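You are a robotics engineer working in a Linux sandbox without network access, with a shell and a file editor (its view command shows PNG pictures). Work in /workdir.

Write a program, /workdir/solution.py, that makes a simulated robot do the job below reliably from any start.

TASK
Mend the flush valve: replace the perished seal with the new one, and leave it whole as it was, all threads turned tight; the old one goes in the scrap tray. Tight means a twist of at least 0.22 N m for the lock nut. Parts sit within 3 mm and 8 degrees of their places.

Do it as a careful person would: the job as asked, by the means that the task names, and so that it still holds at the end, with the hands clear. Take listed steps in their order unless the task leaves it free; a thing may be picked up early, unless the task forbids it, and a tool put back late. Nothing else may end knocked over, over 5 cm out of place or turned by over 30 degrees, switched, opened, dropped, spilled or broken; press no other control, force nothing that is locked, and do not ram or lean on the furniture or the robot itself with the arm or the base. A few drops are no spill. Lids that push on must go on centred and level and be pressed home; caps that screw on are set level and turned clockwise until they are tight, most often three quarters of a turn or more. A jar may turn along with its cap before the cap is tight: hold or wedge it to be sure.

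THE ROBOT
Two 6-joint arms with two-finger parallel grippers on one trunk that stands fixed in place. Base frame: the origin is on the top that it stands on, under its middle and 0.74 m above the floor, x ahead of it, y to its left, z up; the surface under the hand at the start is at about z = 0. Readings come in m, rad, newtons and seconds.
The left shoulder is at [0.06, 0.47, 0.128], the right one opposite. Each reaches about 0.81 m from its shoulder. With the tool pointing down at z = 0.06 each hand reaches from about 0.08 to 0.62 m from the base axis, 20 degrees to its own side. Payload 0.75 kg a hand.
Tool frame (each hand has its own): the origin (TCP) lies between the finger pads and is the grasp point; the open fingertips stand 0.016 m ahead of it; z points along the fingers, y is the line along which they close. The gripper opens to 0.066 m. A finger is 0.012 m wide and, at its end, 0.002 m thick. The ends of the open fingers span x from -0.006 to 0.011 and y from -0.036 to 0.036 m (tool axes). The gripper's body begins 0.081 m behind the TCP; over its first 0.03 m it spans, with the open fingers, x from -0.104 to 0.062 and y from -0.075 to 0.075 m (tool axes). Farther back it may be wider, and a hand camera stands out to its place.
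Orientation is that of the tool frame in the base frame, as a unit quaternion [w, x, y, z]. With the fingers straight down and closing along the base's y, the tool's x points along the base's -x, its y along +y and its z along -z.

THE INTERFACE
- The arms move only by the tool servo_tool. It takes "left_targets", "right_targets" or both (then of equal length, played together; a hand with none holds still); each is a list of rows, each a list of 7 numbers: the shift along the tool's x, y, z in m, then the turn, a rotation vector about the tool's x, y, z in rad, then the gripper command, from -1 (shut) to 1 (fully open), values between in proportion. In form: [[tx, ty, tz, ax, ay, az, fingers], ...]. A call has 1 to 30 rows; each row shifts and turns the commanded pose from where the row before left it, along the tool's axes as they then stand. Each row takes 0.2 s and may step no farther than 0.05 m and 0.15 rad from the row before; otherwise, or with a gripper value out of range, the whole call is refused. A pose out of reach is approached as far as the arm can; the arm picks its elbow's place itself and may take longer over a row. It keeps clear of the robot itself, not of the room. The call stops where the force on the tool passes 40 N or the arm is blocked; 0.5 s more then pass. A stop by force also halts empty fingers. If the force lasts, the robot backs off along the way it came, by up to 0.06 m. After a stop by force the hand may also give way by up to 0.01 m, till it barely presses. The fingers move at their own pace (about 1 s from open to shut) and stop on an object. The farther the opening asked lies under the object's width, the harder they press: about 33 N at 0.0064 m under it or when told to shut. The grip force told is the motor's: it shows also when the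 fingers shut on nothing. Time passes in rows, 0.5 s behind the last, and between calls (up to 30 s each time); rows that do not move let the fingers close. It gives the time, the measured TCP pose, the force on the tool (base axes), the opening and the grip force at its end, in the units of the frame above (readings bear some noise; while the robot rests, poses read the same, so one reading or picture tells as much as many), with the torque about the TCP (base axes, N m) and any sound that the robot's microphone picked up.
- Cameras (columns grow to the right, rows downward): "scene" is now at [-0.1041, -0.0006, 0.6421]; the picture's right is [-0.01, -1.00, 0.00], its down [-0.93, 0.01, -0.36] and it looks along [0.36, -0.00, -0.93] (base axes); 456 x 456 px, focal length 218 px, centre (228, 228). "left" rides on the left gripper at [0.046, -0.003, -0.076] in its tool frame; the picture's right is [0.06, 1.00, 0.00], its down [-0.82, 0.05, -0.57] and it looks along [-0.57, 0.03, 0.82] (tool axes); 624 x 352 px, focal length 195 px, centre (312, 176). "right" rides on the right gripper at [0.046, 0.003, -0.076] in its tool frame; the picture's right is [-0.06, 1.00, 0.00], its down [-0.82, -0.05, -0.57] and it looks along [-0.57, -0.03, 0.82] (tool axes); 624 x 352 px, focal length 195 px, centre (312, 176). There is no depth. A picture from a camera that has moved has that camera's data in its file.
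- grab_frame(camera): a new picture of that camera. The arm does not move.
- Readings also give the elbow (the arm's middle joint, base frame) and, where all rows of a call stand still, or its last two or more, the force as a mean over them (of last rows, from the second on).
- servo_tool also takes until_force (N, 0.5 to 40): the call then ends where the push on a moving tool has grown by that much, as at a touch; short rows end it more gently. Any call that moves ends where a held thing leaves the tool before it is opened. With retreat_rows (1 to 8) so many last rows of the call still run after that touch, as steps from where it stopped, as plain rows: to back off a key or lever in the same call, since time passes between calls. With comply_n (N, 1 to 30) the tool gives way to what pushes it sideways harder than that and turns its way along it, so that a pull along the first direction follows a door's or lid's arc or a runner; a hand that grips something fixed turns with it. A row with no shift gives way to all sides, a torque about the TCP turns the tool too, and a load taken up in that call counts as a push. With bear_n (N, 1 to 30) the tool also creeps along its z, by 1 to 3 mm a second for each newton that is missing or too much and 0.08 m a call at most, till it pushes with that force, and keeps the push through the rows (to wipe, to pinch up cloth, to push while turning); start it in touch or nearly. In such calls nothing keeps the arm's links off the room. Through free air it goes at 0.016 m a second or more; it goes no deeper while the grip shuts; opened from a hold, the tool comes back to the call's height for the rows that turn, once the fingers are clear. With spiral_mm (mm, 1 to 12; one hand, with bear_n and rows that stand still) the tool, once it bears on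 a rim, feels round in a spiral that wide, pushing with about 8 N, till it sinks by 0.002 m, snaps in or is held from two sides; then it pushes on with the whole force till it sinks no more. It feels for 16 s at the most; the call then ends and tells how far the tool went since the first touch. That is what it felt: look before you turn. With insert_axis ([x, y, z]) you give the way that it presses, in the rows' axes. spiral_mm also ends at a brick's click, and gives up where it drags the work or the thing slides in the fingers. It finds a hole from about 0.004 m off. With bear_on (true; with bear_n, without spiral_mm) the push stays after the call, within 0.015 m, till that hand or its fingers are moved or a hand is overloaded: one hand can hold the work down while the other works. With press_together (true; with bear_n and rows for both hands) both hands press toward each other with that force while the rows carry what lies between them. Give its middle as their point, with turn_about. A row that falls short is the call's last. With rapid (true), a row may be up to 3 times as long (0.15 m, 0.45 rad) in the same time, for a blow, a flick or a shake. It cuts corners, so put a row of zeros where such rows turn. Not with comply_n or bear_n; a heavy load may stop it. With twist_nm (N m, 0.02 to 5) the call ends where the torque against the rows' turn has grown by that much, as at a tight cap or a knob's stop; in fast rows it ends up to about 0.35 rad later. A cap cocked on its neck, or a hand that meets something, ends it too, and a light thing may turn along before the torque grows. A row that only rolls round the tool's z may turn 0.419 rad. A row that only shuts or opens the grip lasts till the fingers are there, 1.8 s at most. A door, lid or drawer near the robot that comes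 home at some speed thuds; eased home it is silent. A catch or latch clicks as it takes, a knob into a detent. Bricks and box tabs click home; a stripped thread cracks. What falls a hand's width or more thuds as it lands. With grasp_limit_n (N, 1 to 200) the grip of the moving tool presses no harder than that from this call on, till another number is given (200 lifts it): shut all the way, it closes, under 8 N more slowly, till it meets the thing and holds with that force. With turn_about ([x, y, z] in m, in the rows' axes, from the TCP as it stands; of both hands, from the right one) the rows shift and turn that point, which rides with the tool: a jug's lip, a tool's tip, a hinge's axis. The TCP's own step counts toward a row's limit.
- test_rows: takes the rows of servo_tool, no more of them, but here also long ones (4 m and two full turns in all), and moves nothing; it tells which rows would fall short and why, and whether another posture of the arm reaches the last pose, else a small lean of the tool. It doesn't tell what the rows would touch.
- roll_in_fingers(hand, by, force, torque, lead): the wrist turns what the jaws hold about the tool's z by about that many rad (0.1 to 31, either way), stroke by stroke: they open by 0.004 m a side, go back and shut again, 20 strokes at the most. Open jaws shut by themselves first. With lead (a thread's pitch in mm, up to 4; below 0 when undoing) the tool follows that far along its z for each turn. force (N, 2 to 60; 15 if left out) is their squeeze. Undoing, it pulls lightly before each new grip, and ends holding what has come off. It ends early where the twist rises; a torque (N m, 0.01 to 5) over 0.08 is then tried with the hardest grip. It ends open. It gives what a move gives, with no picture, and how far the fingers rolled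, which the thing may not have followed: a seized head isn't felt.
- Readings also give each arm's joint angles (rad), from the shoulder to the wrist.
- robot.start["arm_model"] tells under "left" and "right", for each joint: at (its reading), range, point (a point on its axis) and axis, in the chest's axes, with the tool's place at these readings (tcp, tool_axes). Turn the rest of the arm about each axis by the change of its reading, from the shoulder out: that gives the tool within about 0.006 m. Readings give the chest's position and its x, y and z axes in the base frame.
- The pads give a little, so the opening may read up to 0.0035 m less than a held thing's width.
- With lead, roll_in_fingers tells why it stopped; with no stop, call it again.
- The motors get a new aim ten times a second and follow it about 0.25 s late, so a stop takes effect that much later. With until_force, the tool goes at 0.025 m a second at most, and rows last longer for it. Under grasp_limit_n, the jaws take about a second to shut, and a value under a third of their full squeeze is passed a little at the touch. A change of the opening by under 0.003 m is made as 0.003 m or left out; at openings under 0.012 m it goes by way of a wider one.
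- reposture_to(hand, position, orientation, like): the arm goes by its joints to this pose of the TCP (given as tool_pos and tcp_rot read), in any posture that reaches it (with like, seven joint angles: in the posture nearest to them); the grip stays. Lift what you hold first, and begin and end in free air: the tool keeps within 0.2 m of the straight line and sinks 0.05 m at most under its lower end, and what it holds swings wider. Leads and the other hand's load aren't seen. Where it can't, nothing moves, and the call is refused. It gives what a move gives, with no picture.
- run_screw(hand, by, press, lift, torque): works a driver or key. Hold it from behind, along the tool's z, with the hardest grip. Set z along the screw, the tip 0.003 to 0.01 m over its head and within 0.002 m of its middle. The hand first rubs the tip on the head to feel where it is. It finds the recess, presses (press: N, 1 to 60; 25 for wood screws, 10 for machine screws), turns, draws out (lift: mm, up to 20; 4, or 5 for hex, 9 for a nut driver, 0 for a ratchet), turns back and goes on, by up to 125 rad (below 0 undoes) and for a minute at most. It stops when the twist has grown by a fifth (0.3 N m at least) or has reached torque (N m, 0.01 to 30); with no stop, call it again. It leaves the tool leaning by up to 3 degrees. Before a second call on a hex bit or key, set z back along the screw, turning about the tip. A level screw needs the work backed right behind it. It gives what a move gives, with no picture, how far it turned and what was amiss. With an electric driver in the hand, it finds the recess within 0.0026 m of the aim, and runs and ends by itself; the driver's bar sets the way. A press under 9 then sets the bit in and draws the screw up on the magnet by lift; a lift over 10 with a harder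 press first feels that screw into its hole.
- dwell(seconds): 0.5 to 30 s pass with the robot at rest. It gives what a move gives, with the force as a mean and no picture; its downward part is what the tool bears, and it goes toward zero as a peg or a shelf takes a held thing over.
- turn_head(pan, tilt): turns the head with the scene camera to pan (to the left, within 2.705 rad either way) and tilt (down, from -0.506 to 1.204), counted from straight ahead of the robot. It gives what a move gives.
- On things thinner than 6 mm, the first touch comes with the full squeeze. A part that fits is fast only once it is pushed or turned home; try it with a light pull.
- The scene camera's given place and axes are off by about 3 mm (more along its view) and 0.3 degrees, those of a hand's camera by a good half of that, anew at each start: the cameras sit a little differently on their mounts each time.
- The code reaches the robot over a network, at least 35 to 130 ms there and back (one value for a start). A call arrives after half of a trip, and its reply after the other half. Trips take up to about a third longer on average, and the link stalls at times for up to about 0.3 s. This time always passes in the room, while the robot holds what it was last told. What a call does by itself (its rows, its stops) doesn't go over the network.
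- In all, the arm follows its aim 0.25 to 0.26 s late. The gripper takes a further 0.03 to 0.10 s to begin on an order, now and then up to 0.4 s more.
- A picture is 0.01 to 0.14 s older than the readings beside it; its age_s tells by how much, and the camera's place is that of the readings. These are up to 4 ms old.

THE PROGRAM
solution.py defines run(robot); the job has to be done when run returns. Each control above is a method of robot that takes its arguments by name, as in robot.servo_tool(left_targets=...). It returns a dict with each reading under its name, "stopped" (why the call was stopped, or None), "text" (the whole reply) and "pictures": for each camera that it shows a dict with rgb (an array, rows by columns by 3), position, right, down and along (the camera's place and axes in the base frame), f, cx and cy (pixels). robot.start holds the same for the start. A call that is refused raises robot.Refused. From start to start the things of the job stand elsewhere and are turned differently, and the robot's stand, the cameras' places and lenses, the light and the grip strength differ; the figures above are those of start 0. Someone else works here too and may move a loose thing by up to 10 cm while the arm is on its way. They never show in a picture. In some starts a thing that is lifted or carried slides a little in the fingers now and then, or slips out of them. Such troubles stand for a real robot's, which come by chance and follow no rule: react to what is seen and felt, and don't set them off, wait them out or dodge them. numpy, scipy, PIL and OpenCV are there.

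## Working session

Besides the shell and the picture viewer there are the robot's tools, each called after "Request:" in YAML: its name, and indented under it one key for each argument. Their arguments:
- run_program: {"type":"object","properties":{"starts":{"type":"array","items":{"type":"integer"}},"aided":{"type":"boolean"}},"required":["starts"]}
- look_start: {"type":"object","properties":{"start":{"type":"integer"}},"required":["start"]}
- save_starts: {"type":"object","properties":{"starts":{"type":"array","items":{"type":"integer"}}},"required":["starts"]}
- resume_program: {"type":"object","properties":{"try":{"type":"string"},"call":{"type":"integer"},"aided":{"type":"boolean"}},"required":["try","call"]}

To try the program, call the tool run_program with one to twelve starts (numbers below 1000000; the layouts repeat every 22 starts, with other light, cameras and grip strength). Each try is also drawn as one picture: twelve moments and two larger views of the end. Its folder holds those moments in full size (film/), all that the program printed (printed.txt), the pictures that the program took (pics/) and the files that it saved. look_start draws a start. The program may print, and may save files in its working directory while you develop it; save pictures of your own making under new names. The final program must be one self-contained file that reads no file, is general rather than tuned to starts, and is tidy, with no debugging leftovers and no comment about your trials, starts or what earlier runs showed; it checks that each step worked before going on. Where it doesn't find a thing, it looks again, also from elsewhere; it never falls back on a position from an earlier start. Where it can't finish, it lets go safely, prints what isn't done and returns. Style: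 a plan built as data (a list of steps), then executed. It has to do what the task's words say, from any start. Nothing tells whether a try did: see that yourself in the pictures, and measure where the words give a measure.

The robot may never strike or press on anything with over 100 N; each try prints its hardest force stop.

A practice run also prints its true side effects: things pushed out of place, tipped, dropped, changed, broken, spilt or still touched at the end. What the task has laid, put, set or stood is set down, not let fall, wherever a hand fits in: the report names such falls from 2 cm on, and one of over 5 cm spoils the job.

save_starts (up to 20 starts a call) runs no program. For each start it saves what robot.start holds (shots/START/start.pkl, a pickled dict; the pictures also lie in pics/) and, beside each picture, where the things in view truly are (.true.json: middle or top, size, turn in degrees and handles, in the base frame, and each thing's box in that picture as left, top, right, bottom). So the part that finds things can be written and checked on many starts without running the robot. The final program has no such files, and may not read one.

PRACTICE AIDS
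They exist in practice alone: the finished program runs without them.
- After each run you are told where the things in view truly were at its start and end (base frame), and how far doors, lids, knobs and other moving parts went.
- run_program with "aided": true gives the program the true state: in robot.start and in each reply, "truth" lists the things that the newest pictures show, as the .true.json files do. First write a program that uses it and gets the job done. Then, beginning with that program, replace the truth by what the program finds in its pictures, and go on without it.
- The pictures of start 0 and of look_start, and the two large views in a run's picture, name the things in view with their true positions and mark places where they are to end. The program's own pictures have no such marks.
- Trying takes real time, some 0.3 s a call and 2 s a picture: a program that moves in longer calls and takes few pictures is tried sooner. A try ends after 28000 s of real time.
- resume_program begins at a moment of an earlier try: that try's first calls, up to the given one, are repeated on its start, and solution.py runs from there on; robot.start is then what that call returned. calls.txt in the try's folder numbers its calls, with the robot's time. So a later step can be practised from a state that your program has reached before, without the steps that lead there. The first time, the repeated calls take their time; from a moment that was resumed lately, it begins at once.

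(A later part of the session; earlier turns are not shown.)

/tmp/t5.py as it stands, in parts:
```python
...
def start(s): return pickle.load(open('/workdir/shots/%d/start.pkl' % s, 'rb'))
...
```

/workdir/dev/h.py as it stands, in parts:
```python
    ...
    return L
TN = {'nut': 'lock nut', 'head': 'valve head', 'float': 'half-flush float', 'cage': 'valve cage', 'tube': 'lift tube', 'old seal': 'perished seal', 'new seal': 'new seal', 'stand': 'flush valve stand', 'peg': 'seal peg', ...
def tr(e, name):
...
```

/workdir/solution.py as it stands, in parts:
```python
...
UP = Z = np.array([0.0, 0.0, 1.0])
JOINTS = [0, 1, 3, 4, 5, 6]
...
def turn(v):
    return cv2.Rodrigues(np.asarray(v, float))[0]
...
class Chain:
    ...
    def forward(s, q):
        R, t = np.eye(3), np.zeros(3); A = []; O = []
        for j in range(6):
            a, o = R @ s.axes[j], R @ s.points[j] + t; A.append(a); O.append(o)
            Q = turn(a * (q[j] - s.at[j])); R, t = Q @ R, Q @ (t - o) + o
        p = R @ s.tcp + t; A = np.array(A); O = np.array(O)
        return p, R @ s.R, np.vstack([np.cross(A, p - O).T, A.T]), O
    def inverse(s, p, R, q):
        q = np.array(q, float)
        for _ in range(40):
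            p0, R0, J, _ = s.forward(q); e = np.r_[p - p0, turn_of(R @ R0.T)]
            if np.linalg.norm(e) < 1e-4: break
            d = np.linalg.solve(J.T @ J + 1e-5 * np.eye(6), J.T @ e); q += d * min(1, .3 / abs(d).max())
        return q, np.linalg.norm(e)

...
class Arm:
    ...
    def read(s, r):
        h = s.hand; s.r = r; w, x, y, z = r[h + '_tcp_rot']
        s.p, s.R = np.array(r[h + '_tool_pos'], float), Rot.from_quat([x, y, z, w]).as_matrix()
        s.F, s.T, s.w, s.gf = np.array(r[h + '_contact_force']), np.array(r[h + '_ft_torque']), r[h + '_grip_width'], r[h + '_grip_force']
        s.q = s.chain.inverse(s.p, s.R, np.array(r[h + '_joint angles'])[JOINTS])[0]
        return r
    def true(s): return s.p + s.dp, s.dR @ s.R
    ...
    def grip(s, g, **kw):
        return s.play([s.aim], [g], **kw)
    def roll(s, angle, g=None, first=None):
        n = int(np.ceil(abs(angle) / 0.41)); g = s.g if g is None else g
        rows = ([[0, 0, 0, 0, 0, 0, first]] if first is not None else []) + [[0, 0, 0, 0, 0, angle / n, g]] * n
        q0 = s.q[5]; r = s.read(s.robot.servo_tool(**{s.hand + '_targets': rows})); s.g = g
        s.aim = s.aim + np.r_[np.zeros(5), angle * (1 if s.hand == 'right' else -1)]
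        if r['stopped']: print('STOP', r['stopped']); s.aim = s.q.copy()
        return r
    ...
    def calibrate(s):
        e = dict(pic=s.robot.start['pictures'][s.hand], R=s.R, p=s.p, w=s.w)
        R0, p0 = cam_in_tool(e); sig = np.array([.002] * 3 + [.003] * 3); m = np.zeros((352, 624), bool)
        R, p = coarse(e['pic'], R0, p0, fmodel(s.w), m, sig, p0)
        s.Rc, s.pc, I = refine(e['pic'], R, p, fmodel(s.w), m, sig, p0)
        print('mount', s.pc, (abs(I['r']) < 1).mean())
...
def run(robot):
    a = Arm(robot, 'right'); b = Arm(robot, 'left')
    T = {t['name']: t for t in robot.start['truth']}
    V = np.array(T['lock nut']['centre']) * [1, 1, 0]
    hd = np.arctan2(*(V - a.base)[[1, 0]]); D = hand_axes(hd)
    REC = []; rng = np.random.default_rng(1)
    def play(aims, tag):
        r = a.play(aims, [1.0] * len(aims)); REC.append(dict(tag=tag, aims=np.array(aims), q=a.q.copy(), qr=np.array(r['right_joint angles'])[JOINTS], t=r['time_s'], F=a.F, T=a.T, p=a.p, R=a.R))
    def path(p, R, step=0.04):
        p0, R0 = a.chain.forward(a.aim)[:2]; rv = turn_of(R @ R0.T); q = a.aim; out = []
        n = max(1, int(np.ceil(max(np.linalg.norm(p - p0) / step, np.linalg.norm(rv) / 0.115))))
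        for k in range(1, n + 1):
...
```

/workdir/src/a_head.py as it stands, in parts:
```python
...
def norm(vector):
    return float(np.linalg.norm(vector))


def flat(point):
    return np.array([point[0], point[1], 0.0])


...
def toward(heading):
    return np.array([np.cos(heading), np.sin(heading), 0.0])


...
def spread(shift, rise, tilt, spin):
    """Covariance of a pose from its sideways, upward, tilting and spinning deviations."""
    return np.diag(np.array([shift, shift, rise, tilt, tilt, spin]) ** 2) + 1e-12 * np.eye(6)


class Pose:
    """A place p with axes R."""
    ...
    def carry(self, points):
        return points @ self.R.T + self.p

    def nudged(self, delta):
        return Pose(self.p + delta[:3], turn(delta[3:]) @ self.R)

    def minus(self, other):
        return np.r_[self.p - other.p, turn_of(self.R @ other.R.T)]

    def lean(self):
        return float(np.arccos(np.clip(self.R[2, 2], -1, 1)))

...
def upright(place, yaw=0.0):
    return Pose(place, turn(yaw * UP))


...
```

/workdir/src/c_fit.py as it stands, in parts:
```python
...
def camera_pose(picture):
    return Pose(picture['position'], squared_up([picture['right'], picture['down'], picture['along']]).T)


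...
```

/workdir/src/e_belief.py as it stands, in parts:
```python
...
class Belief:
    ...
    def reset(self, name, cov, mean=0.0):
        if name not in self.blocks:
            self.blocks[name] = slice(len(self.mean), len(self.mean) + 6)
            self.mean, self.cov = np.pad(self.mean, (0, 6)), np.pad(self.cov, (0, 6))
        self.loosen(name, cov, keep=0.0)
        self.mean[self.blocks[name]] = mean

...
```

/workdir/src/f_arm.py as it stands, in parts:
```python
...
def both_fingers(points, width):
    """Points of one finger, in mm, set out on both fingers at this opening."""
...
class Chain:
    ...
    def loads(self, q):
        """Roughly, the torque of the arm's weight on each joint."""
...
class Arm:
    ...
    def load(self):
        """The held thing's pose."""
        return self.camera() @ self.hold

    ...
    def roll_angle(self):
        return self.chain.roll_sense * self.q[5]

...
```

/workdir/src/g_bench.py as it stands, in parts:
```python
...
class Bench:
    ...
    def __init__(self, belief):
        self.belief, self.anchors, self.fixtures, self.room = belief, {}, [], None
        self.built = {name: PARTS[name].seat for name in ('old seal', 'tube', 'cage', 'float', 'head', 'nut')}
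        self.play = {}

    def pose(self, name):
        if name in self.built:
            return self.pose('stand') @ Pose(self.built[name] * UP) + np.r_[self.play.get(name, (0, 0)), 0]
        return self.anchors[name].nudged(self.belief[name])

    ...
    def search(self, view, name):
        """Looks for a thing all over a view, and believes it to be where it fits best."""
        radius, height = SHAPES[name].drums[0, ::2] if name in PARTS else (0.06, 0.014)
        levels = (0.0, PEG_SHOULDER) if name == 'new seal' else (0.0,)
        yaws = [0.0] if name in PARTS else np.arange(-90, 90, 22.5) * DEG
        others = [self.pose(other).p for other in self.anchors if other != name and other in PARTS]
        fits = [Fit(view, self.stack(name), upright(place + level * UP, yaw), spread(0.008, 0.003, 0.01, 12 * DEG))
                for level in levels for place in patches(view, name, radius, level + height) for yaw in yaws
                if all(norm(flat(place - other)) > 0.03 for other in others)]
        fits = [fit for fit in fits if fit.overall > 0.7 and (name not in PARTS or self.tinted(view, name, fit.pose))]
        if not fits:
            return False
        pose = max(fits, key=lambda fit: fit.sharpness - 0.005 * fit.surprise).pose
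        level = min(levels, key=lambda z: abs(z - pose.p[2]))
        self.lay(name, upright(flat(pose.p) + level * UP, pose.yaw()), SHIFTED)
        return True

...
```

```bash
cd /workdir; cat > src/z_dev.py <<'E'


# ================================================================ development harness (not part of the final program)
import pickle, time, base64, zlib, traceback
np.set_printoptions(precision=1, suppress=True, linewidth=250)
TN = {'nut': 'lock nut', 'head': 'valve head', 'float': 'half-flush float', 'cage': 'valve cage', 'tube': 'lift tube', 'old seal': 'perished seal', 'new seal': 'new seal', 'stand': 'flush valve stand', 'tray': 'scrap tray'}
class Recorder:
    def __init__(s, robot, first=0):
        s.robot, s.start, s.n, s.log, s.last, s.truth = robot, robot.start, first, [], robot.start, {}
        s.Refused = robot.Refused
    def __getattr__(s, name):
        f = getattr(s.robot, name)
        def call(**kw):
            s.n += 1; r = f(**kw); s.last = r
            s.log.append((name, kw, {k: ({c: {a: b for a, b in p.items() if a != 'rgb'} for c, p in v.items()} if k == 'pictures' else v) for k, v in r.items()}))
            if name == 'grab_frame' and r.get('truth'): s.truth = {t['name']: t for t in r['truth'] if 'centre' in t}
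            if r.get('stopped'): say('STOPPED', r['stopped'])
            for l in r.get('text', '').split('\n'):
                if 'sound' in l or 'hear' in l or 'microphone' in l: say('SOUND', l)
            return r
        return call
REC = None; SNAPS = {}
def say(*a): print('[%d %.0fs]' % (REC.n, REC.last.get('time_s', -1)), *a, flush=True)
def truth(name):
    t = REC.truth.get(TN[name])
    return '' if t is None else 'T(%d %d %d y%d t%d)' % (*(np.array(t['centre'][:2]) * 1e3).round(), round(t['foot_top_z'][0] * 1e3), t['yaw'], t['tilt'])
LASTFIT = []
_fit = Fit.__init__
def _f(s, *a):
    _fit(s, *a); LASTFIT.append(s); del LASTFIT[:-4]
Fit.__init__ = _f
def fs(): f = LASTFIT[-1]; return 'ov%.2f sh%.2f su%.0f n%d' % (f.overall, f.sharpness, f.surprise, f.debug[0].count if hasattr(f, 'debug') else 0)
def ps(p): return '%s y%.0f t%.1f' % (p.p * 1e3, p.yaw() / DEG, p.lean() / DEG)
def hook(cls, name, after, before=None):
    f = getattr(cls, name)
    def g(s, *a, **k):
        b = before(s, *a, **k) if before else None
        r = f(s, *a, **k); after(s, r, b, *a, **k); return r
    setattr(cls, name, g)
hook(Bench, 'sight', lambda s, r, b, arm, view, name: say('  sight', name, r, fs(), 'moved', (s.pose(name).p - arm.tool().p - b) * 1e3, ps(s.pose(name)), truth(name)), lambda s, arm, view, name: s.pose(name).p - arm.tool().p)
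hook(Bench, 'gauge', lambda s, r, b, view, name: say('  gauge', name, r, fs(), 'z %.1f -> %.1f' % (b * 1e3, s.built[name] * 1e3), truth(name)), lambda s, view, name: s.built[name])
hook(Bench, 'search', lambda s, r, b, view, name: say('  search', name, r, ps(s.pose(name)) if r else '', truth(name)))
hook(Arm, 'measure_load', lambda s, r, b, view: say('  load', s.held, fs(), 'grip', s.grip().p * 1e3, s.grip().R[:2, 2] / DEG, ps(s.load()), truth(s.held)))
hook(Arm, 'settle', lambda s, r, b, goal, tip=(0, 0, 0), within=0: say('  settle', REC.n - b[0], 'calls', b[1], '->', (s.tool().carry(np.array(tip)) - goal.carry(np.array(tip))) * 1e3, 'lean', s.tool().minus(goal)[3:] * 1e3), lambda s, goal, tip=(0, 0, 0), within=0: (REC.n, (s.tool().carry(np.array(tip)) - goal.carry(np.array(tip))) * 1e3))
hook(Arm, 'take', lambda s, r, b, name, pose: say('  take', name, 'w', s.width, 'gf', s.squeeze, 'F', s.force, 'T', s.torque * 100))
hook(Arm, 'move', lambda s, r, b, *poses, **k: say('  move%s' % ('*' if k.get('touching') else ''), poses[-1].p * 1e3, 'miss', (s.tool().p - poses[-1].p) * 1e3, 'F', s.force, 'foot %.1f' % (s.load().p[2] * 1e3) if s.held else ''))
hook(Arm, 'roll', lambda s, r, b, angle, **k: say('  roll %.3f' % angle, k, 'got %.3f' % (s.roll_angle() - b), 'F', s.force, 'T', s.torque * 100, 'w', s.width) if s.held else None, lambda s, *a, **k: s.roll_angle())
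hook(Arm, 'find_mount', lambda s, r, b: say('mount', s.hand, fs(), s.camera_seat.p * 1e3))
def freeze(o):
    if isinstance(o, (Pose, Belief, Bench, Arm, Chain, Job)): return ('OBJ', type(o).__name__, {k: freeze(v) for k, v in o.__dict__.items() if k not in ('robot',) and not (k == 'belief' and not isinstance(o, Bench))})
    if isinstance(o, dict): return {k: freeze(v) for k, v in o.items()}
    if isinstance(o, np.ndarray) and o.size > 20000: return o.astype(np.float16)
    return o
def thaw(o):
    if isinstance(o, tuple) and len(o) == 3 and isinstance(o[0], str) and o[0] == 'OBJ':
        x = object.__new__(globals()[o[1]]); x.__dict__.update({k: thaw(v) for k, v in o[2].items()}); return x
    if isinstance(o, dict): return {k: thaw(v) for k, v in o.items()}
    if isinstance(o, np.ndarray) and o.dtype == np.float16: return o.astype(np.float32)
    return o
def dump():
    if not globals().get('OFFLINE'): pickle.dump(dict(log=REC.log, snaps=SNAPS, start=REC.start), open('rec.pkl', 'wb'))
def logged(index, action):
    def g(job, name):
        SNAPS.setdefault(index, (REC.n, zlib.compress(pickle.dumps(freeze(job))))); dump()
        say('STEP', index, action.__name__, name, 'real %.0f' % (time.time() - T0), 'offsets', job.bench.belief['right', 'offset'] * 1e3, 'flex', job.bench.belief['right', 'flex'] * 1e3, 'mount', job.bench.belief['right', 'mount'] * 1e3)
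        try: return action(job, name)
        except Trouble as t: say('TROUBLE', t); raise
    g.__name__ = action.__name__
    return g
_run, _Job = run, Job
def run(robot):
    global REC, T0, Job
    T0 = time.time(); resume = globals().get('RESUME'); first = 0
    REC = Recorder(robot, resume[1] if resume else 0)
    full = list(PLAN)
    if resume:
        first = resume[0]; job = thaw(pickle.loads(zlib.decompress(base64.b64decode(resume[2])))); job.robot = REC
        for a in (job.right, job.left): a.robot, a.belief = REC, job.bench.belief
        Job = lambda r: job
    PLAN[:] = [(logged(i, a), n) for i, (a, n) in enumerate(full)][first:globals().get('LAST', 99)]
    try: _run(REC)
    except Exception: traceback.print_exc(); print(traceback.format_exc())
    finally:
        PLAN[:] = full; Job = _Job; say('END real %.0f' % (time.time() - T0)); dump()
E
cat > dev/build.py <<'E'
"""build.py [final] [last=N] [resume=RUN:STEP] [out=FILE]"""
import sys, glob, pickle, base64
o = dict(a.split('=') if '=' in a else (a, 1) for a in sys.argv[1:])
s = ''.join(open(f).read() for f in sorted(glob.glob('/workdir/src/[a-y]*.py')))
if 'final' in o: s = ''.join(l for l in s.splitlines(True) if 'self.debug' not in l)
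else:
    s += open('/workdir/src/z_dev.py').read()
    if 'last' in o: s += '\nLAST = %s\n' % o['last']
    if 'resume' in o:
        run, step = o['resume'].split(':'); n, b = pickle.load(open('/workdir/runs/%s/rec.pkl' % run, 'rb'))['snaps'][int(step)]
        s += '\nRESUME = (%s, %d, %r)\n' % (step, n, base64.b64encode(b)); print('resume at call', n)
    if 'extra' in o: s += open(o['extra']).read()
open(o.get('out', '/workdir/solution.py'), 'w').write(s)
E
cat > dev/mock.py <<'E'
"""A rough stand-in for the robot, for shaking out the program's logic."""
import sys, pickle, json, glob, subprocess, os
opts = dict(a.split('=') for a in sys.argv[2:])
out = '/tmp/mock_sol_%d.py' % os.getpid()
subprocess.run(['python3', '/workdir/dev/build.py', 'out=' + out]); OFFLINE = True
exec(compile(open(out).read(), out, 'exec'))
RGB = {'nut': (60, 58, 55), 'head': (72, 150, 80), 'float': (86, 138, 190), 'cage': (250, 249, 240), 'tube': (226, 217, 195), 'old seal': (86, 77, 63), 'new seal': (235, 105, 85), 'stand': (140, 142, 145)}
class Mock:
    class Refused(Exception): pass
    def __init__(s, n, slips=(), moves=()):
        s.rng = np.random.default_rng(n); st = pickle.load(open('/workdir/shots/%d/start.pkl' % n, 'rb')); s.st = st; s.t = 0
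        T = {}
        for f in glob.glob('/workdir/shots/%d/pics/*.true.json' % n):
            for t in json.load(open(f))['things']: T[t['name']] = t
        c = lambda k: flat(T[k].get('centre', T[k].get('top')))
        s.V = c('lock nut'); s.P = {k: upright(s.V + PARTS[k].seat * UP) for k in PARTS}; s.P['stand'] = upright(s.V)
        s.P['new seal'] = upright(c('new seal') + PEG_SHOULDER * UP); s.peg = c('new seal'); s.P['tray'] = upright(c('scrap tray'), T['scrap tray']['yaw'] * DEG)
        s.thread = 0.0; s.A = {}; s.slips, s.moves, s.carries = dict(slips), dict(moves), 0; s.hard = 0
        for h in ('left', 'right'):
            ch = Chain(st, h); q = np.array(st[h + '_joint angles'])[JOINTS]; tool = ch.forward(q)[0]
            rd = Pose(st[h + '_tool_pos'], Rotation.from_quat(np.roll(st[h + '_tcp_rot'], -1)).as_matrix())
            s.A[h] = dict(ch=ch, q=q, aim=q.copy(), cmd=tool.nudged(np.r_[0, 0, .002, 0, .012, 0]), w=.066, held=None, off=s.rng.normal(0, [.008, .005, .005, .03, .012, .04]), mount=rd.inverse() @ camera_pose(st['pictures'][h]), F=np.zeros(3), T=np.zeros(3), ask=.066)
        s.start = dict(st, pictures={c: s.picture(c) for c in ('left', 'right', 'scene')})
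    def tool(s, h, q=None): a = s.A[h]; return a['ch'].forward((a['q'] if q is None else q) + a['off'])[0]
    def support(s, k, p):
        """height at which part k with foot p comes to rest"""
        d = norm(flat(p - s.P['stand'].p)); gate = PARTS[k].gates[0]
        if d < 0.02 and p[2] > PARTS[k].seat - .01:
            if p[2] > gate - 0.0015 and d > {'nut': .0013, 'cage': .0008, 'float': .0008}.get(k, .0025): return gate
            return PARTS[k].seat + (s.thread if k == 'nut' else 0)
        if norm(flat(p - s.peg)) < .01: return PEG_SHOULDER
        return TRAY_FLOOR if norm(flat(p - s.P['tray'].p)) < .04 else 0.0
    def drop(s, h, far=0):
        a = s.A[h]; k = a['held']; a['held'] = None; p = s.P[k].p
        if norm(flat(p - s.P['stand'].p)) < .004 and p[2] < ROD_TOP: p = flat(s.P['stand'].p) + p[2] * UP
        elif far: p = p + far * toward(s.rng.uniform(-1.5, 1.5))
        z = s.support(k, p)
        if p[2] - z > .012: print('MOCK: %s fell %.0f mm' % (k, (p[2] - z) * 1e3))
        s.P[k] = upright(flat(p) + z * UP, s.P[k].yaw())
    def step(s, h, row, twist):
        a = s.A[h]; ch = a['ch']; a['cmd'] = a['cmd'] @ Pose(row[:3], turn(row[3:6])); s.t += .2
        aim = ch.inverse(a['cmd'], a['aim']); a['aim'] = aim
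        if (aim < ch.range[:, 0]).any() or (aim > ch.range[:, 1]).any(): raise RuntimeError('joint limit %s' % aim)
        aim = aim + s.rng.normal(0, .0013, 6); q = np.clip(a['q'], aim - DEAD_BAND, aim + DEAD_BAND); a['F'] = np.array([0, 0, -3.]); a['T'] = np.zeros(3); why = None
        k = a['held']
        if k:
            new = s.tool(h, q) @ a['grip']; old = s.P[k]; lo = s.support(k, flat(new.p) + old.p[2] * UP); hi = 9
            if k == 'nut' and norm(flat(old.p - s.P['stand'].p)) < .005 and old.p[2] < PARTS[k].seat + .0088:
                s.thread -= (q[5] - a['q'][5]) / 2 / np.pi * PITCH
                if s.thread < 0:
                    back = -s.thread / PITCH * 2 * np.pi; s.thread = 0; q[5] -= back; a['T'][2] = 20 * back
                    if twist and a['T'][2] > twist: why = 'twist'
                s.thread = min(s.thread, .008); lo = PARTS[k].seat + s.thread
                if s.thread < .0078: hi = lo + .0003
                new = s.tool(h, q) @ a['grip']
            dz = np.clip(new.p[2], lo, hi) - new.p[2]
            if dz: q = ch.inverse(ch.forward(q)[0] + dz * UP, q); a['F'] = np.array([0, 0, dz * 2000 + 4 * np.sign(dz)]); s.hard = max(s.hard, abs(dz * 2000))
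            s.P[k] = s.tool(h, q) @ a['grip']; a['path'] += norm(s.P[k].p - old.p)
        a['q'] = q; ask = a['ask'] = .033 * (row[6] + 1); tool = s.tool(h)
        if k and ask > PARTS[k].width: s.drop(h)
        elif k and a['path'] > a['slip']: s.drop(h, .04); a['w'] = ask; return 'the held thing left the tool'
        elif not k and ask < a['w'] - .001:
            for k in PARTS:
                g = tool.inverse() @ s.P[k]; top = tool.inverse().carry(s.P[k].carry(PARTS[k].height * UP))
                if ask < PARTS[k].width < a['w'] and norm(top[:2]) < .008 and -.008 < top[2] < .0145:
                    if abs(top[1]) > .003 or abs(top[0] - (.004 if 'seal' in k else 0)) > .003: print('MOCK: off-centre grasp', k, top * 1e3)
                    g.p[1] -= top[1] * .7; a.update(held=k, grip=g, path=0, slip=s.slips.get(k, [9])[0]); s.slips[k] = s.slips.get(k, [9])[1:] or [9]; break
        a['w'] = PARTS[a['held']].width - .002 if a['held'] else ask
        for k, (d, count) in list(s.moves.items()):
            if k not in (s.A['left']['held'], s.A['right']['held']) and (k not in PARTS or s.P[k].p[2] < .03) and not a['held'] and norm(tool.p - s.P[k].p) < d and s.t > count or k == 'tray' and norm(tool.p - s.P[k].p) < d:
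                shift = np.array([.06, .05 if k in ('new seal', 'tray') else -.03, 0]); print('MOCK: moved', k); del s.moves[k]
                for j in [j for j in s.P if norm(flat(s.P[j].p - s.P[k].p)) < .01]: s.P[j] = s.P[j] + shift
                if k == 'new seal': s.peg = s.peg + shift
        return why
    def reply(s, why=None):
        r = dict(stopped=why, text=why or '', time_s=s.t, pictures={})
        for h, a in s.A.items():
            r.update({h + '_joint angles': np.insert(a['q'].round(3), 2, 0), h + '_contact_force': a['F'], h + '_ft_torque': a['T'], h + '_grip_width': a['w'], h + '_grip_force': 33 if a['held'] else 0})
        return r
    def servo_tool(s, left_targets=None, right_targets=None, twist_nm=None, until_force=None):
        h, rows = ('left', left_targets) if left_targets else ('right', right_targets); why = None
        assert 1 <= len(rows) <= 30
        for r in rows:
            if norm(r[:3]) > .05 or norm(r[3:6]) > (.419 if not any(r[:5]) else .15): raise s.Refused('row too long %s' % r)
        for r in rows:
            why = s.step(h, r, twist_nm)
            if not why and s.A[h]['F'][2] > (until_force or 40) + 4: why = 'force'
            if why: a = s.A[h]; a['cmd'] = a['ch'].forward(a['q'])[0]; a['aim'] = a['q'].copy(); break
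        s.t += .6
        return s.reply(why)
    def turn_head(s, pan, tilt): return s.reply()
    def grab_frame(s, camera):
        r = s.reply(); r['pictures'][camera] = s.picture(camera)
        r['truth'] = [dict(name=TN[k], centre=p.p, foot_top_z=[p.p[2]], yaw=p.yaw() / DEG, tilt=p.lean() / DEG) for k, p in s.P.items()]
        return r
    def picture(s, c):
        p = dict(s.st['pictures'][c]); cam = camera_pose(p) if c == 'scene' else s.tool(c) @ s.A[c]['mount']; H, W = p['rgb'].shape[:2]; K = 2
        im = np.full((H * K, W * K, 3), (200, 188, 180), np.uint8)
        def poly(P, col):
            P = (np.array(P) - cam.p) @ cam.R
            if (P[:, 2] < .01).any():
                a, b = P[P[:, 2] >= .01], P[P[:, 2] < .01]
                if not len(a): return
                P = np.vstack([a] + [a + (x - a) * ((a[:, 2:] - .01) / (a[:, 2:] - x[2])) for x in b[::max(1, len(b) // 6)]])
            uv = np.clip(((P[:, :2] / P[:, 2:] * p['f'] + [p['cx'], p['cy']]) * K - .5) * 16, -4e5, 4e5)
            cv2.fillConvexPoly(im, cv2.convexHull(uv.round().astype(np.int32)), tuple(float(x) for x in col), cv2.LINE_4, 4)
        ring = lambda r, z: np.c_[(r - .00015) * np.cos(np.arange(48) / 48 * 2 * np.pi), (r - .00015) * np.sin(np.arange(48) / 48 * 2 * np.pi), np.full(48, z)]
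        box = lambda x, y, z: np.array([(a * x, b * y, z) for a in (-1, 1) for b in (-1, 1)])
        poly(box(.4, .7, 0) + [s.V[0] - .03, -.05, 0], (148, 170, 142))
        for y in (-.47, .47): poly(ring(.11, .01) + [.06, y, 0], (50, 48, 46))
        poly(ring(.045, .02), (120, 120, 125)); poly(ring(.06, .01) + s.V + [.195, -.42, 0], (170, 195, 225)); poly(ring(.03, .005) + s.peg, (170, 120, 70))
        poly(s.P['tray'].carry(box(.065, .05, .0275)), (250, 225, 110)); poly(s.P['stand'].carry(box(.0601, .0744, .0132)), (85, 100, 125))
        for x, y, r, z in SHAPES['stand'].studs: poly(s.P['stand'].carry(ring(r, z) + [x, y, 0]), (240, 240, 240))
        items = []
        for k in RGB:
            for i, (r, lo, hi) in enumerate(SHAPES[k].drums):
                cuts = np.linspace(lo, hi, int((hi - lo) / .004) + 2) if hi - lo > .05 else (lo, hi)
                for a, b in zip(cuts[:-1], cuts[1:]): items.append((s.P[k].p[2] + b, k, r, a, b, b == hi and i == len(SHAPES[k].drums) - 1))
        for z, k, r, lo, hi, last in sorted(items):
            P = s.P[k]; col = np.array(RGB[k]); poly(P.carry(np.vstack([ring(r, lo), ring(r, hi)])), col * .8)
            if last or r > .02: poly(P.carry(ring(r, hi)), col)
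            if last: poly(P.carry(ring(*SHAPES[k].rims[0])), col * (.3 if k != 'stand' else 1.7))
        if c != 'scene':
            for f in np.split(both_fingers(FINGER_HULL, s.A[c]['w']) * MM, 2): poly(s.tool(c).carry(f), (28, 27, 25))
        im = cv2.resize(im, (W, H), interpolation=cv2.INTER_AREA).astype(np.float32) + s.rng.normal(0, 1.2, (H, W, 3))
        p['rgb'] = im.clip(0, 255).astype(np.uint8)
        if 'pics' in opts: cv2.imwrite('/tmp/mock/%04d_%s.png' % (REC.n if REC else 0, c), p['rgb'][..., ::-1])
        return p
_fm = Arm.find_mount
def fm(s):
    _fm(s); s.camera_seat = M.A[s.hand]['mount'].nudged(np.r_[M.rng.normal(0, .0003, 3), M.rng.normal(0, .002, 3)]); s.belief.reset((s.hand, 'mount'), spread(.0004, .0007, .002, .002))
Arm.find_mount = fm
for n in sys.argv[1].split(','):
    M = Mock(int(n), eval(opts.get('slips', '{}')), eval(opts.get('moves', '{}'))); run(M)
    print('RESULT', n, 'hard %.0f' % M.hard, 't %.0f' % M.t, *['%s %s' % (k, (p.p - M.P['tray' if k == 'old seal' else 'stand'].p - PARTS[k].seat * UP * (k != 'old seal')) * 1e3) for k, p in M.P.items() if k in PARTS])
os.remove(out)
E
mkdir -p /tmp/mock; time python3 dev/mock.py 0 > /tmp/o.txt 2>&1; head -c 6000 /tmp/o.txt; echo ...; tail -20 /tmp/o.txt
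```

```text
Traceback (most recent call last):
  File "/workdir/dev/mock.py", line 6, in <module>
    exec(compile(open(out).read(), out, 'exec'))
    ~~~~^^^^^^^^^^^^^^^^^^^^^^^^^^^^^^^^^^^^^^^^
  File "/tmp/mock_sol_3226.py", line 114, in <module>
    'stand': Shape([(40, 13.8, 31.5), (6, 56, 166.2), (3.8, 168, 187)], [(3.15, 188)], rectangle(60.1, 74.4, 13.2, 5),
             ^^^^^
NameError: name 'Shape' is not defined
...
Traceback (most recent call last):
  File "/workdir/dev/mock.py", line 6, in <module>
    exec(compile(open(out).read(), out, 'exec'))
    ~~~~^^^^^^^^^^^^^^^^^^^^^^^^^^^^^^^^^^^^^^^^
  File "/tmp/mock_sol_3226.py", line 114, in <module>
    'stand': Shape([(40, 13.8, 31.5), (6, 56, 166.2), (3.8, 168, 187)], [(3.15, 188)], rectangle(60.1, 74.4, 13.2, 5),
             ^^^^^
NameError: name 'Shape' is not defined
real	0m0.389s
user	0m0.452s
sys	0m0.068s
```

```bash
cd /workdir; mv src/b2_dims.py src/b_sizes.py; sed -i "s/b2_dims/b_sizes/" dev/h.py /tmp/tf.py; time python3 dev/mock.py 0 > /tmp/o.txt 2>&1; head -c 6000 /tmp/o.txt; echo ...; tail -20 /tmp/o.txt
```

```text
[0 0s] mount right ov0.48 sh0.48 su18 n210 [ 46.8   2.6 -76.2]
[0 0s] mount left ov0.52 sh0.50 su18 n210 [ 45.7  -3.4 -76.6]
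[0 0s] STEP 0 survey table real 0 offsets [ 0.  0. 10.  0.  0.  0.] flex [ 0.  0. -2.  0.  8.  0.] mount [0. 0. 0. 0. 0. 0.]
[2 0s]   search stand True [  34.9 -150.     0. ] y-0 t0.0 T(35 -150 0 y0 t0)
[2 0s]   search new seal True [181.9 -65.9  24.3] y-0 t0.0 T(182 -66 24 y0 t0)
[2 0s]   search tray True [172.3  67.    0. ] y74 t0.0 T(173 67 0 y74 t0)
[2 0s] STEP 1 unscrew nut real 1 offsets [ 0.  0. 10.  0.  0.  0.] flex [ 0.  0. -2.  0.  8.  0.] mount [0. 0. 0. 0. 0. 0.]
[3 4s]   move [  34.9 -150.   236. ] miss [-3.1  0.9  4.4] F [ 0.  0. -3.] 
[4 4s]   sight stand True ov0.97 sh0.90 su1 n533 moved [-3.9 -3.  -0.1] [  36.4 -151.     0. ] y0 t0.0 T(35 -150 0 y0 t0)
[5 5s]   move [  36.4 -151.   216. ] miss [ 0.6 -1.6 -0.9] F [ 0.  0. -3.] 
[6 5s]   sight stand True ov0.97 sh0.89 su0 n522 moved [ 0.  -0.1 -0.2] [  36.3 -151.     0. ] y-0 t0.0 T(35 -150 0 y0 t0)
[7 6s]   move [  36.4 -151.   191. ] miss [ 1.3 -0.3  1.8] F [ 0.  0. -3.] 
[8 6s]   sight stand True ov0.96 sh0.88 su0 n510 moved [-0.   0.1  0. ] [  36.4 -151.     0. ] y-0 t0.0 T(35 -150 0 y0 t0)
[9 7s]   move [  36.4 -150.9  191. ] miss [-0.6 -0.3  0.2] F [ 0.  0. -3.] 
[9 7s]   settle 1 calls [ 1.3 -0.4  1.8] -> [-0.6 -0.3  0.2] lean [-0.1  0.5  1.4]
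[11 9s]   sight stand True ov0.97 sh0.88 su3 n501 moved [ 0.  -0.3 -0.2] [  36.7 -151.     0. ] y0 t0.0 T(35 -150 0 y0 t0)
[11 9s]   gauge nut True ov0.89 sh0.74 su0 n87 z 173.0 -> 172.9 T(35 -150 173 y0 t0)
[12 10s]   settle 1 calls [-1.1  0.3  0. ] -> [0.1 0.4 0. ] lean [ 1.  -7.1  0.8]
[13 10s]   take nut w 0.03 gf 33 F [ 0.  0. -3.] T [0. 0. 0.]
[14 11s]   move* [  36.8 -151.4  186.9] miss [ 0.2 -0.1  4. ] F [ 0.   0.  11.9] foot 172.9
[15 13s]   roll -0.250 {'pace': 0.06} got -0.247 F [ 0.   0.  12.2] T [0. 0. 0.] w 0.03
[16 13s]   load nut ov0.92 sh0.72 su0 n66 grip [ 0.4 -0.1 18.3] [-1.1  0.4] [  36.9 -151.6  172.7] y14 t0.7 T(35 -150 173 y14 t0)
[16 13s]   sight stand True ov0.99 sh0.92 su0 n352 moved [-0.1 -0.1  0. ] [  36.6 -151.1    0. ] y0 t0.0 T(35 -150 0 y0 t0)
[18 17s]   roll -5.555 {} got -5.548 F [0.  0.  4.2] T [0. 0. 0.] w 0.03
[21 21s]   sight stand True ov0.90 sh0.81 su0 n492 moved [ 0. -0.  0.] [  36.6 -151.1    0. ] y0 t0.0 T(35 -150 0 y0 t0)
[21 21s]   gauge nut True ov1.00 sh0.82 su0 n87 z 174.1 -> 173.9 T(35 -150 174 y-27 t0)
[22 22s]   settle 1 calls [ 0.4 -0.5  0.2] -> [-0.4 -0.1  0.2] lean [ 1.7 -4.1 -0.5]
[23 23s]   take nut w 0.03 gf 33 F [ 0.  0. -3.] T [0. 0. 0.]
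[24 27s]   roll -5.791 {} got -5.784 F [0.  0.  4.2] T [0. 0. 0.] w 0.03
[27 31s]   sight stand True ov0.92 sh0.83 su0 n483 moved [-0.  -0.1 -0.1] [  36.6 -151.2   -0.1] y0 t0.1 T(35 -150 0 y0 t0)
[27 31s]   gauge nut True ov1.00 sh0.83 su0 n87 z 175.1 -> 175.0 T(35 -150 175 y-56 t0)
[28 32s]   move [  36.7 -151.2  192.9] miss [0.3 0.1 0.2] F [ 0.  0. -3.] 
[28 32s]   settle 1 calls [-0.4  1.6  0.2] -> [0.3 0.1 0.2] lean [ 1.4 -0.2 -1.7]
[29 33s]   take nut w 0.03 gf 33 F [ 0.  0. -3.] T [0. 0. 0.]
[30 36s]   roll -5.786 {} got -5.787 F [0.  0.  4.2] T [0. 0. 0.] w 0.03
[33 41s]   sight stand True ov0.99 sh0.89 su1 n448 moved [-0.   0.1  0.2] [  36.5 -151.1    0.1] y-0 t0.1 T(35 -150 0 y0 t0)
[33 41s]   gauge nut True ov1.00 sh0.83 su0 n87 z 176.1 -> 176.2 T(35 -150 176 y-84 t0)
[35 42s]   settle 2 calls [ 0.5 -0.2  0.3] -> [ 0.3 -0.2  0.3] lean [ 0.1  2.6 -0.1]
[36 43s]   take nut w 0.03 gf 33 F [ 0.  0. -3.] T [0. 0. 0.]
[37 47s]   roll -5.790 {} got -5.785 F [0.  0.  4.2] T [0. 0. 0.] w 0.03
[40 51s]   sight stand True ov0.98 sh0.88 su0 n451 moved [ 0.1 -0.1 -0.1] [  36.6 -151.2   -0. ] y0 t0.1 T(35 -150 0 y0 t0)
[40 51s]   gauge nut True ov1.00 sh0.83 su0 n87 z 177.3 -> 177.2 T(35 -150 178 y-113 t0)
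[40 51s]   settle 0 calls [-0.4  0.1  0.3] -> [-0.4  0.1  0.3] lean [0.9 5.7 0. ]
[41 52s]   take nut w 0.03 gf 33 F [ 0.  0. -3.] T [0. 0. 0.]
[42 55s]   roll -5.790 {} got -5.779 F [0.  0.  4.2] T [0. 0. 0.] w 0.03
[45 60s]   sight stand True ov0.98 sh0.88 su0 n452 moved [-0. -0.  0.] [  36.6 -151.2   -0. ] y0 t0.1 T(35 -150 0 y0 t0)
[45 60s]   gauge nut True ov1.00 sh0.82 su0 n87 z 178.3 -> 178.3 T(35 -150 179 y-142 t0)
[46 61s]   settle 1 calls [-0.4  1.1  0.4] -> [-0.4  0.3  0.3] lean [1.9 5.8 0. ]
[47 61s]   take nut w 0.03 gf 33 F [ 0.  0. -3.] T [0. 0. 0.]
[48 65s]   roll -5.790 {} got -5.783 F [0.  0.  4.2] T [0. 0. 0.] w 0.03
[49 66s]   move* [  37.3 -151.5  200.9] miss [-0.   0.3 -2.7] F [ 0.   0.  -9.3] foot 179.8
[53 71s]   sight stand True ov0.99 sh0.89 su0 n452 moved [0.1 0.3 0.1] [  36.7 -150.8    0. ] y0 t0.1 T(35 -150 0 y0 t0)
[53 71s]   gauge nut True ov1.00 sh0.83 su0 n87 z 179.5 -> 179.5 T(35 -150 180 y-170 t0)
[55 73s]   settle 2 calls [ 0.6 -0.1  0.6] -> [ 0.2 -0.1  0.6] lean [-0.9  2.6 -0.2]
[56 73s]   take nut w 0.03 gf 33 F [ 0.  0. -3.] T [0. 0. 0.]
[57 77s]   roll -5.796 {} got -5.790 F [0. 0. 4.] T [0. 0. 0.] w 0.03
[58 78s]   move* [  37.1 -151.3  202.3] miss [-0.2 -0.3 -0. ] F [ 0.  0. -3.] foot 183.7
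[59 79s]   move* [  36.9 -151.6  205.3] miss [-0.   0.3 -0. ] F [ 0.  0. -3.] foot 186.7
[59 79s] STEP 2 take_off nut real 2 offsets [  4.5   0.2   8.  -36.5  -7.3  -0.8] flex [ 0.   0.1 -1.9  0.1  8.9 -0. ] mount [ 0.1 -0.2  0.  -1.5  2.2  0.3]
[60 80s]   move [  36.9 -151.1  219.3] miss [-0.2  1.3  1. ] F [ 0.  0. -3.] foot 201.7
[61 80s]   move [  37.  -151.2  218.6] miss [-0.  -0.4  0.3] F [ 0.  0. -3.] foot 200.3
[63 92s]   move [ 170.  -299.9   38.6] miss [-3.9 -4.  -0.1] F [ 0.  0. -3.] foot 19.9
[64 92s]   load nut ov1.00 sh0.77 su0 n65 grip [ 0.1  0.  18.7] [ 0.  -0.1] [ 166.  -304.    19.8] y129 t0.4 T(166 -302 21 y-41 t0)
[65 93s]   move [ 170.  -299.9   22.7] miss [-0.9 -1.  -0. ] F [ 0.  0. -3.] foot 4.0
[66 94s]   move* [ 170.  -299.9   17.2] miss [-1.  -0.9  0.5] F [0.  0.  6.2] foot -1.0
[68 96s]   move [ 169.2 -300.6   52.5] miss [ 0.8  1.4 -0.2] F [ 0.  0. -3.] 
[69 96s]   sight nut True ov1.00 sh0.83 su0 n88 moved [ 0...
[113 143s]   move [  36.8 -151.3  137.5] miss [0.9 1.2 0.1] F [ 0.  0. -3.] foot 54.4
[114 147s]   move [  36.8 -151.4  283.4] miss [0.  1.9 0.1] F [ 0.  0. -3.] foot 200.2
[115 152s]   move [ 338.2 -284.   103.2] miss [-4.  -3.4 -3.4] F [ 0.  0. -3.] foot 16.6
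[116 152s]   load cage ov1.00 sh0.78 su0 n149 grip [ 0.4 -0.2 83.3] [-0.3  0. ] [ 333.8 -288.4   16.6] y-31 t0.7 T(334 -286 17 y-30 t0)
[117 153s]   move [ 337.9 -283.9   87.3] miss [-1.9 -0.6 -1.7] F [ 0.  0. -3.] foot 2.3
[118 154s]   move* [ 337.9 -283.9   81.8] miss [-0.7  0.   1.2] F [0.  0.  7.3] foot -0.3
[120 156s]   move [ 337.8 -284.1  118.3] miss [-0.3 -0.2 -0.4] F [ 0.  0. -3.] 
[121 156s]   sight cage True ov0.91 sh0.75 su0 n184 moved [ 1.  -0.2  0.2] [ 338.1 -283.9    0. ] y-31 t0.0 T(339 -282 0 y-30 t0)
[121 156s] STEP 6 take_off tube real 4 offsets [  6.3  -1.7   6.  -37.5  -7.    7.3] flex [ 0.   0.4 -1.2  0.3  8.9 -0. ] mount [ 0.1 -0.2 -0.3 -1.6  2.1  0.3]
[122 160s]   move [  36.5 -151.4  230. ] miss [0.  3.9 4.4] F [ 0.  0. -3.] 
[123 160s]   sight stand True ov0.96 sh0.83 su0 n579 moved [-0.   0.2  0.1] [  36.5 -151.4    0.1] y-0 t0.0 T(35 -150 0 y0 t0)
[124 161s]   move [  36.6 -151.3  174.9] miss [-1.4 -1.   1.5] F [ 0.  0. -3.] 
[125 161s]   sight stand True ov0.96 sh0.82 su0 n537 moved [-0.  -0.  -0.1] [  36.5 -151.4    0.1] y-0 t0.0 T(35 -150 0 y0 t0)
[126 162s]   move [  36.4 -151.4  149.9] miss [-0.2 -0.8 -1.2] F [ 0.  0. -3.] 
[127 162s]   sight stand True ov0.95 sh0.81 su1 n527 moved [-0.1  0.3 -0. ] [  36.5 -151.3    0.1] y-0 t0.0 T(35 -150 0 y0 t0)
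[128 163s]   settle 1 calls [-0.1 -1.  -1.2] -> [-0.2 -0.  -1.2] lean [1.5 0.4 2.7]
[130 165s] TROUBLE the fingers missed the tube
Not done: take_off tube - the fingers missed the tube
[130 165s] END real 5
RESULT 0 hard 8 t 165 old seal [-138.  -217.    56.3] new seal [147.  84. -32.] tube [0. 0. 0.] cage [ 303.8 -132.3  -34. ] float [ 202.5 -220.8 -114. ] head [ 207.  -132.1 -153. ] nut [ 134.4 -148.7 -173. ]
real	0m4.965s
user	0m8.516s
sys	0m0.124s
```

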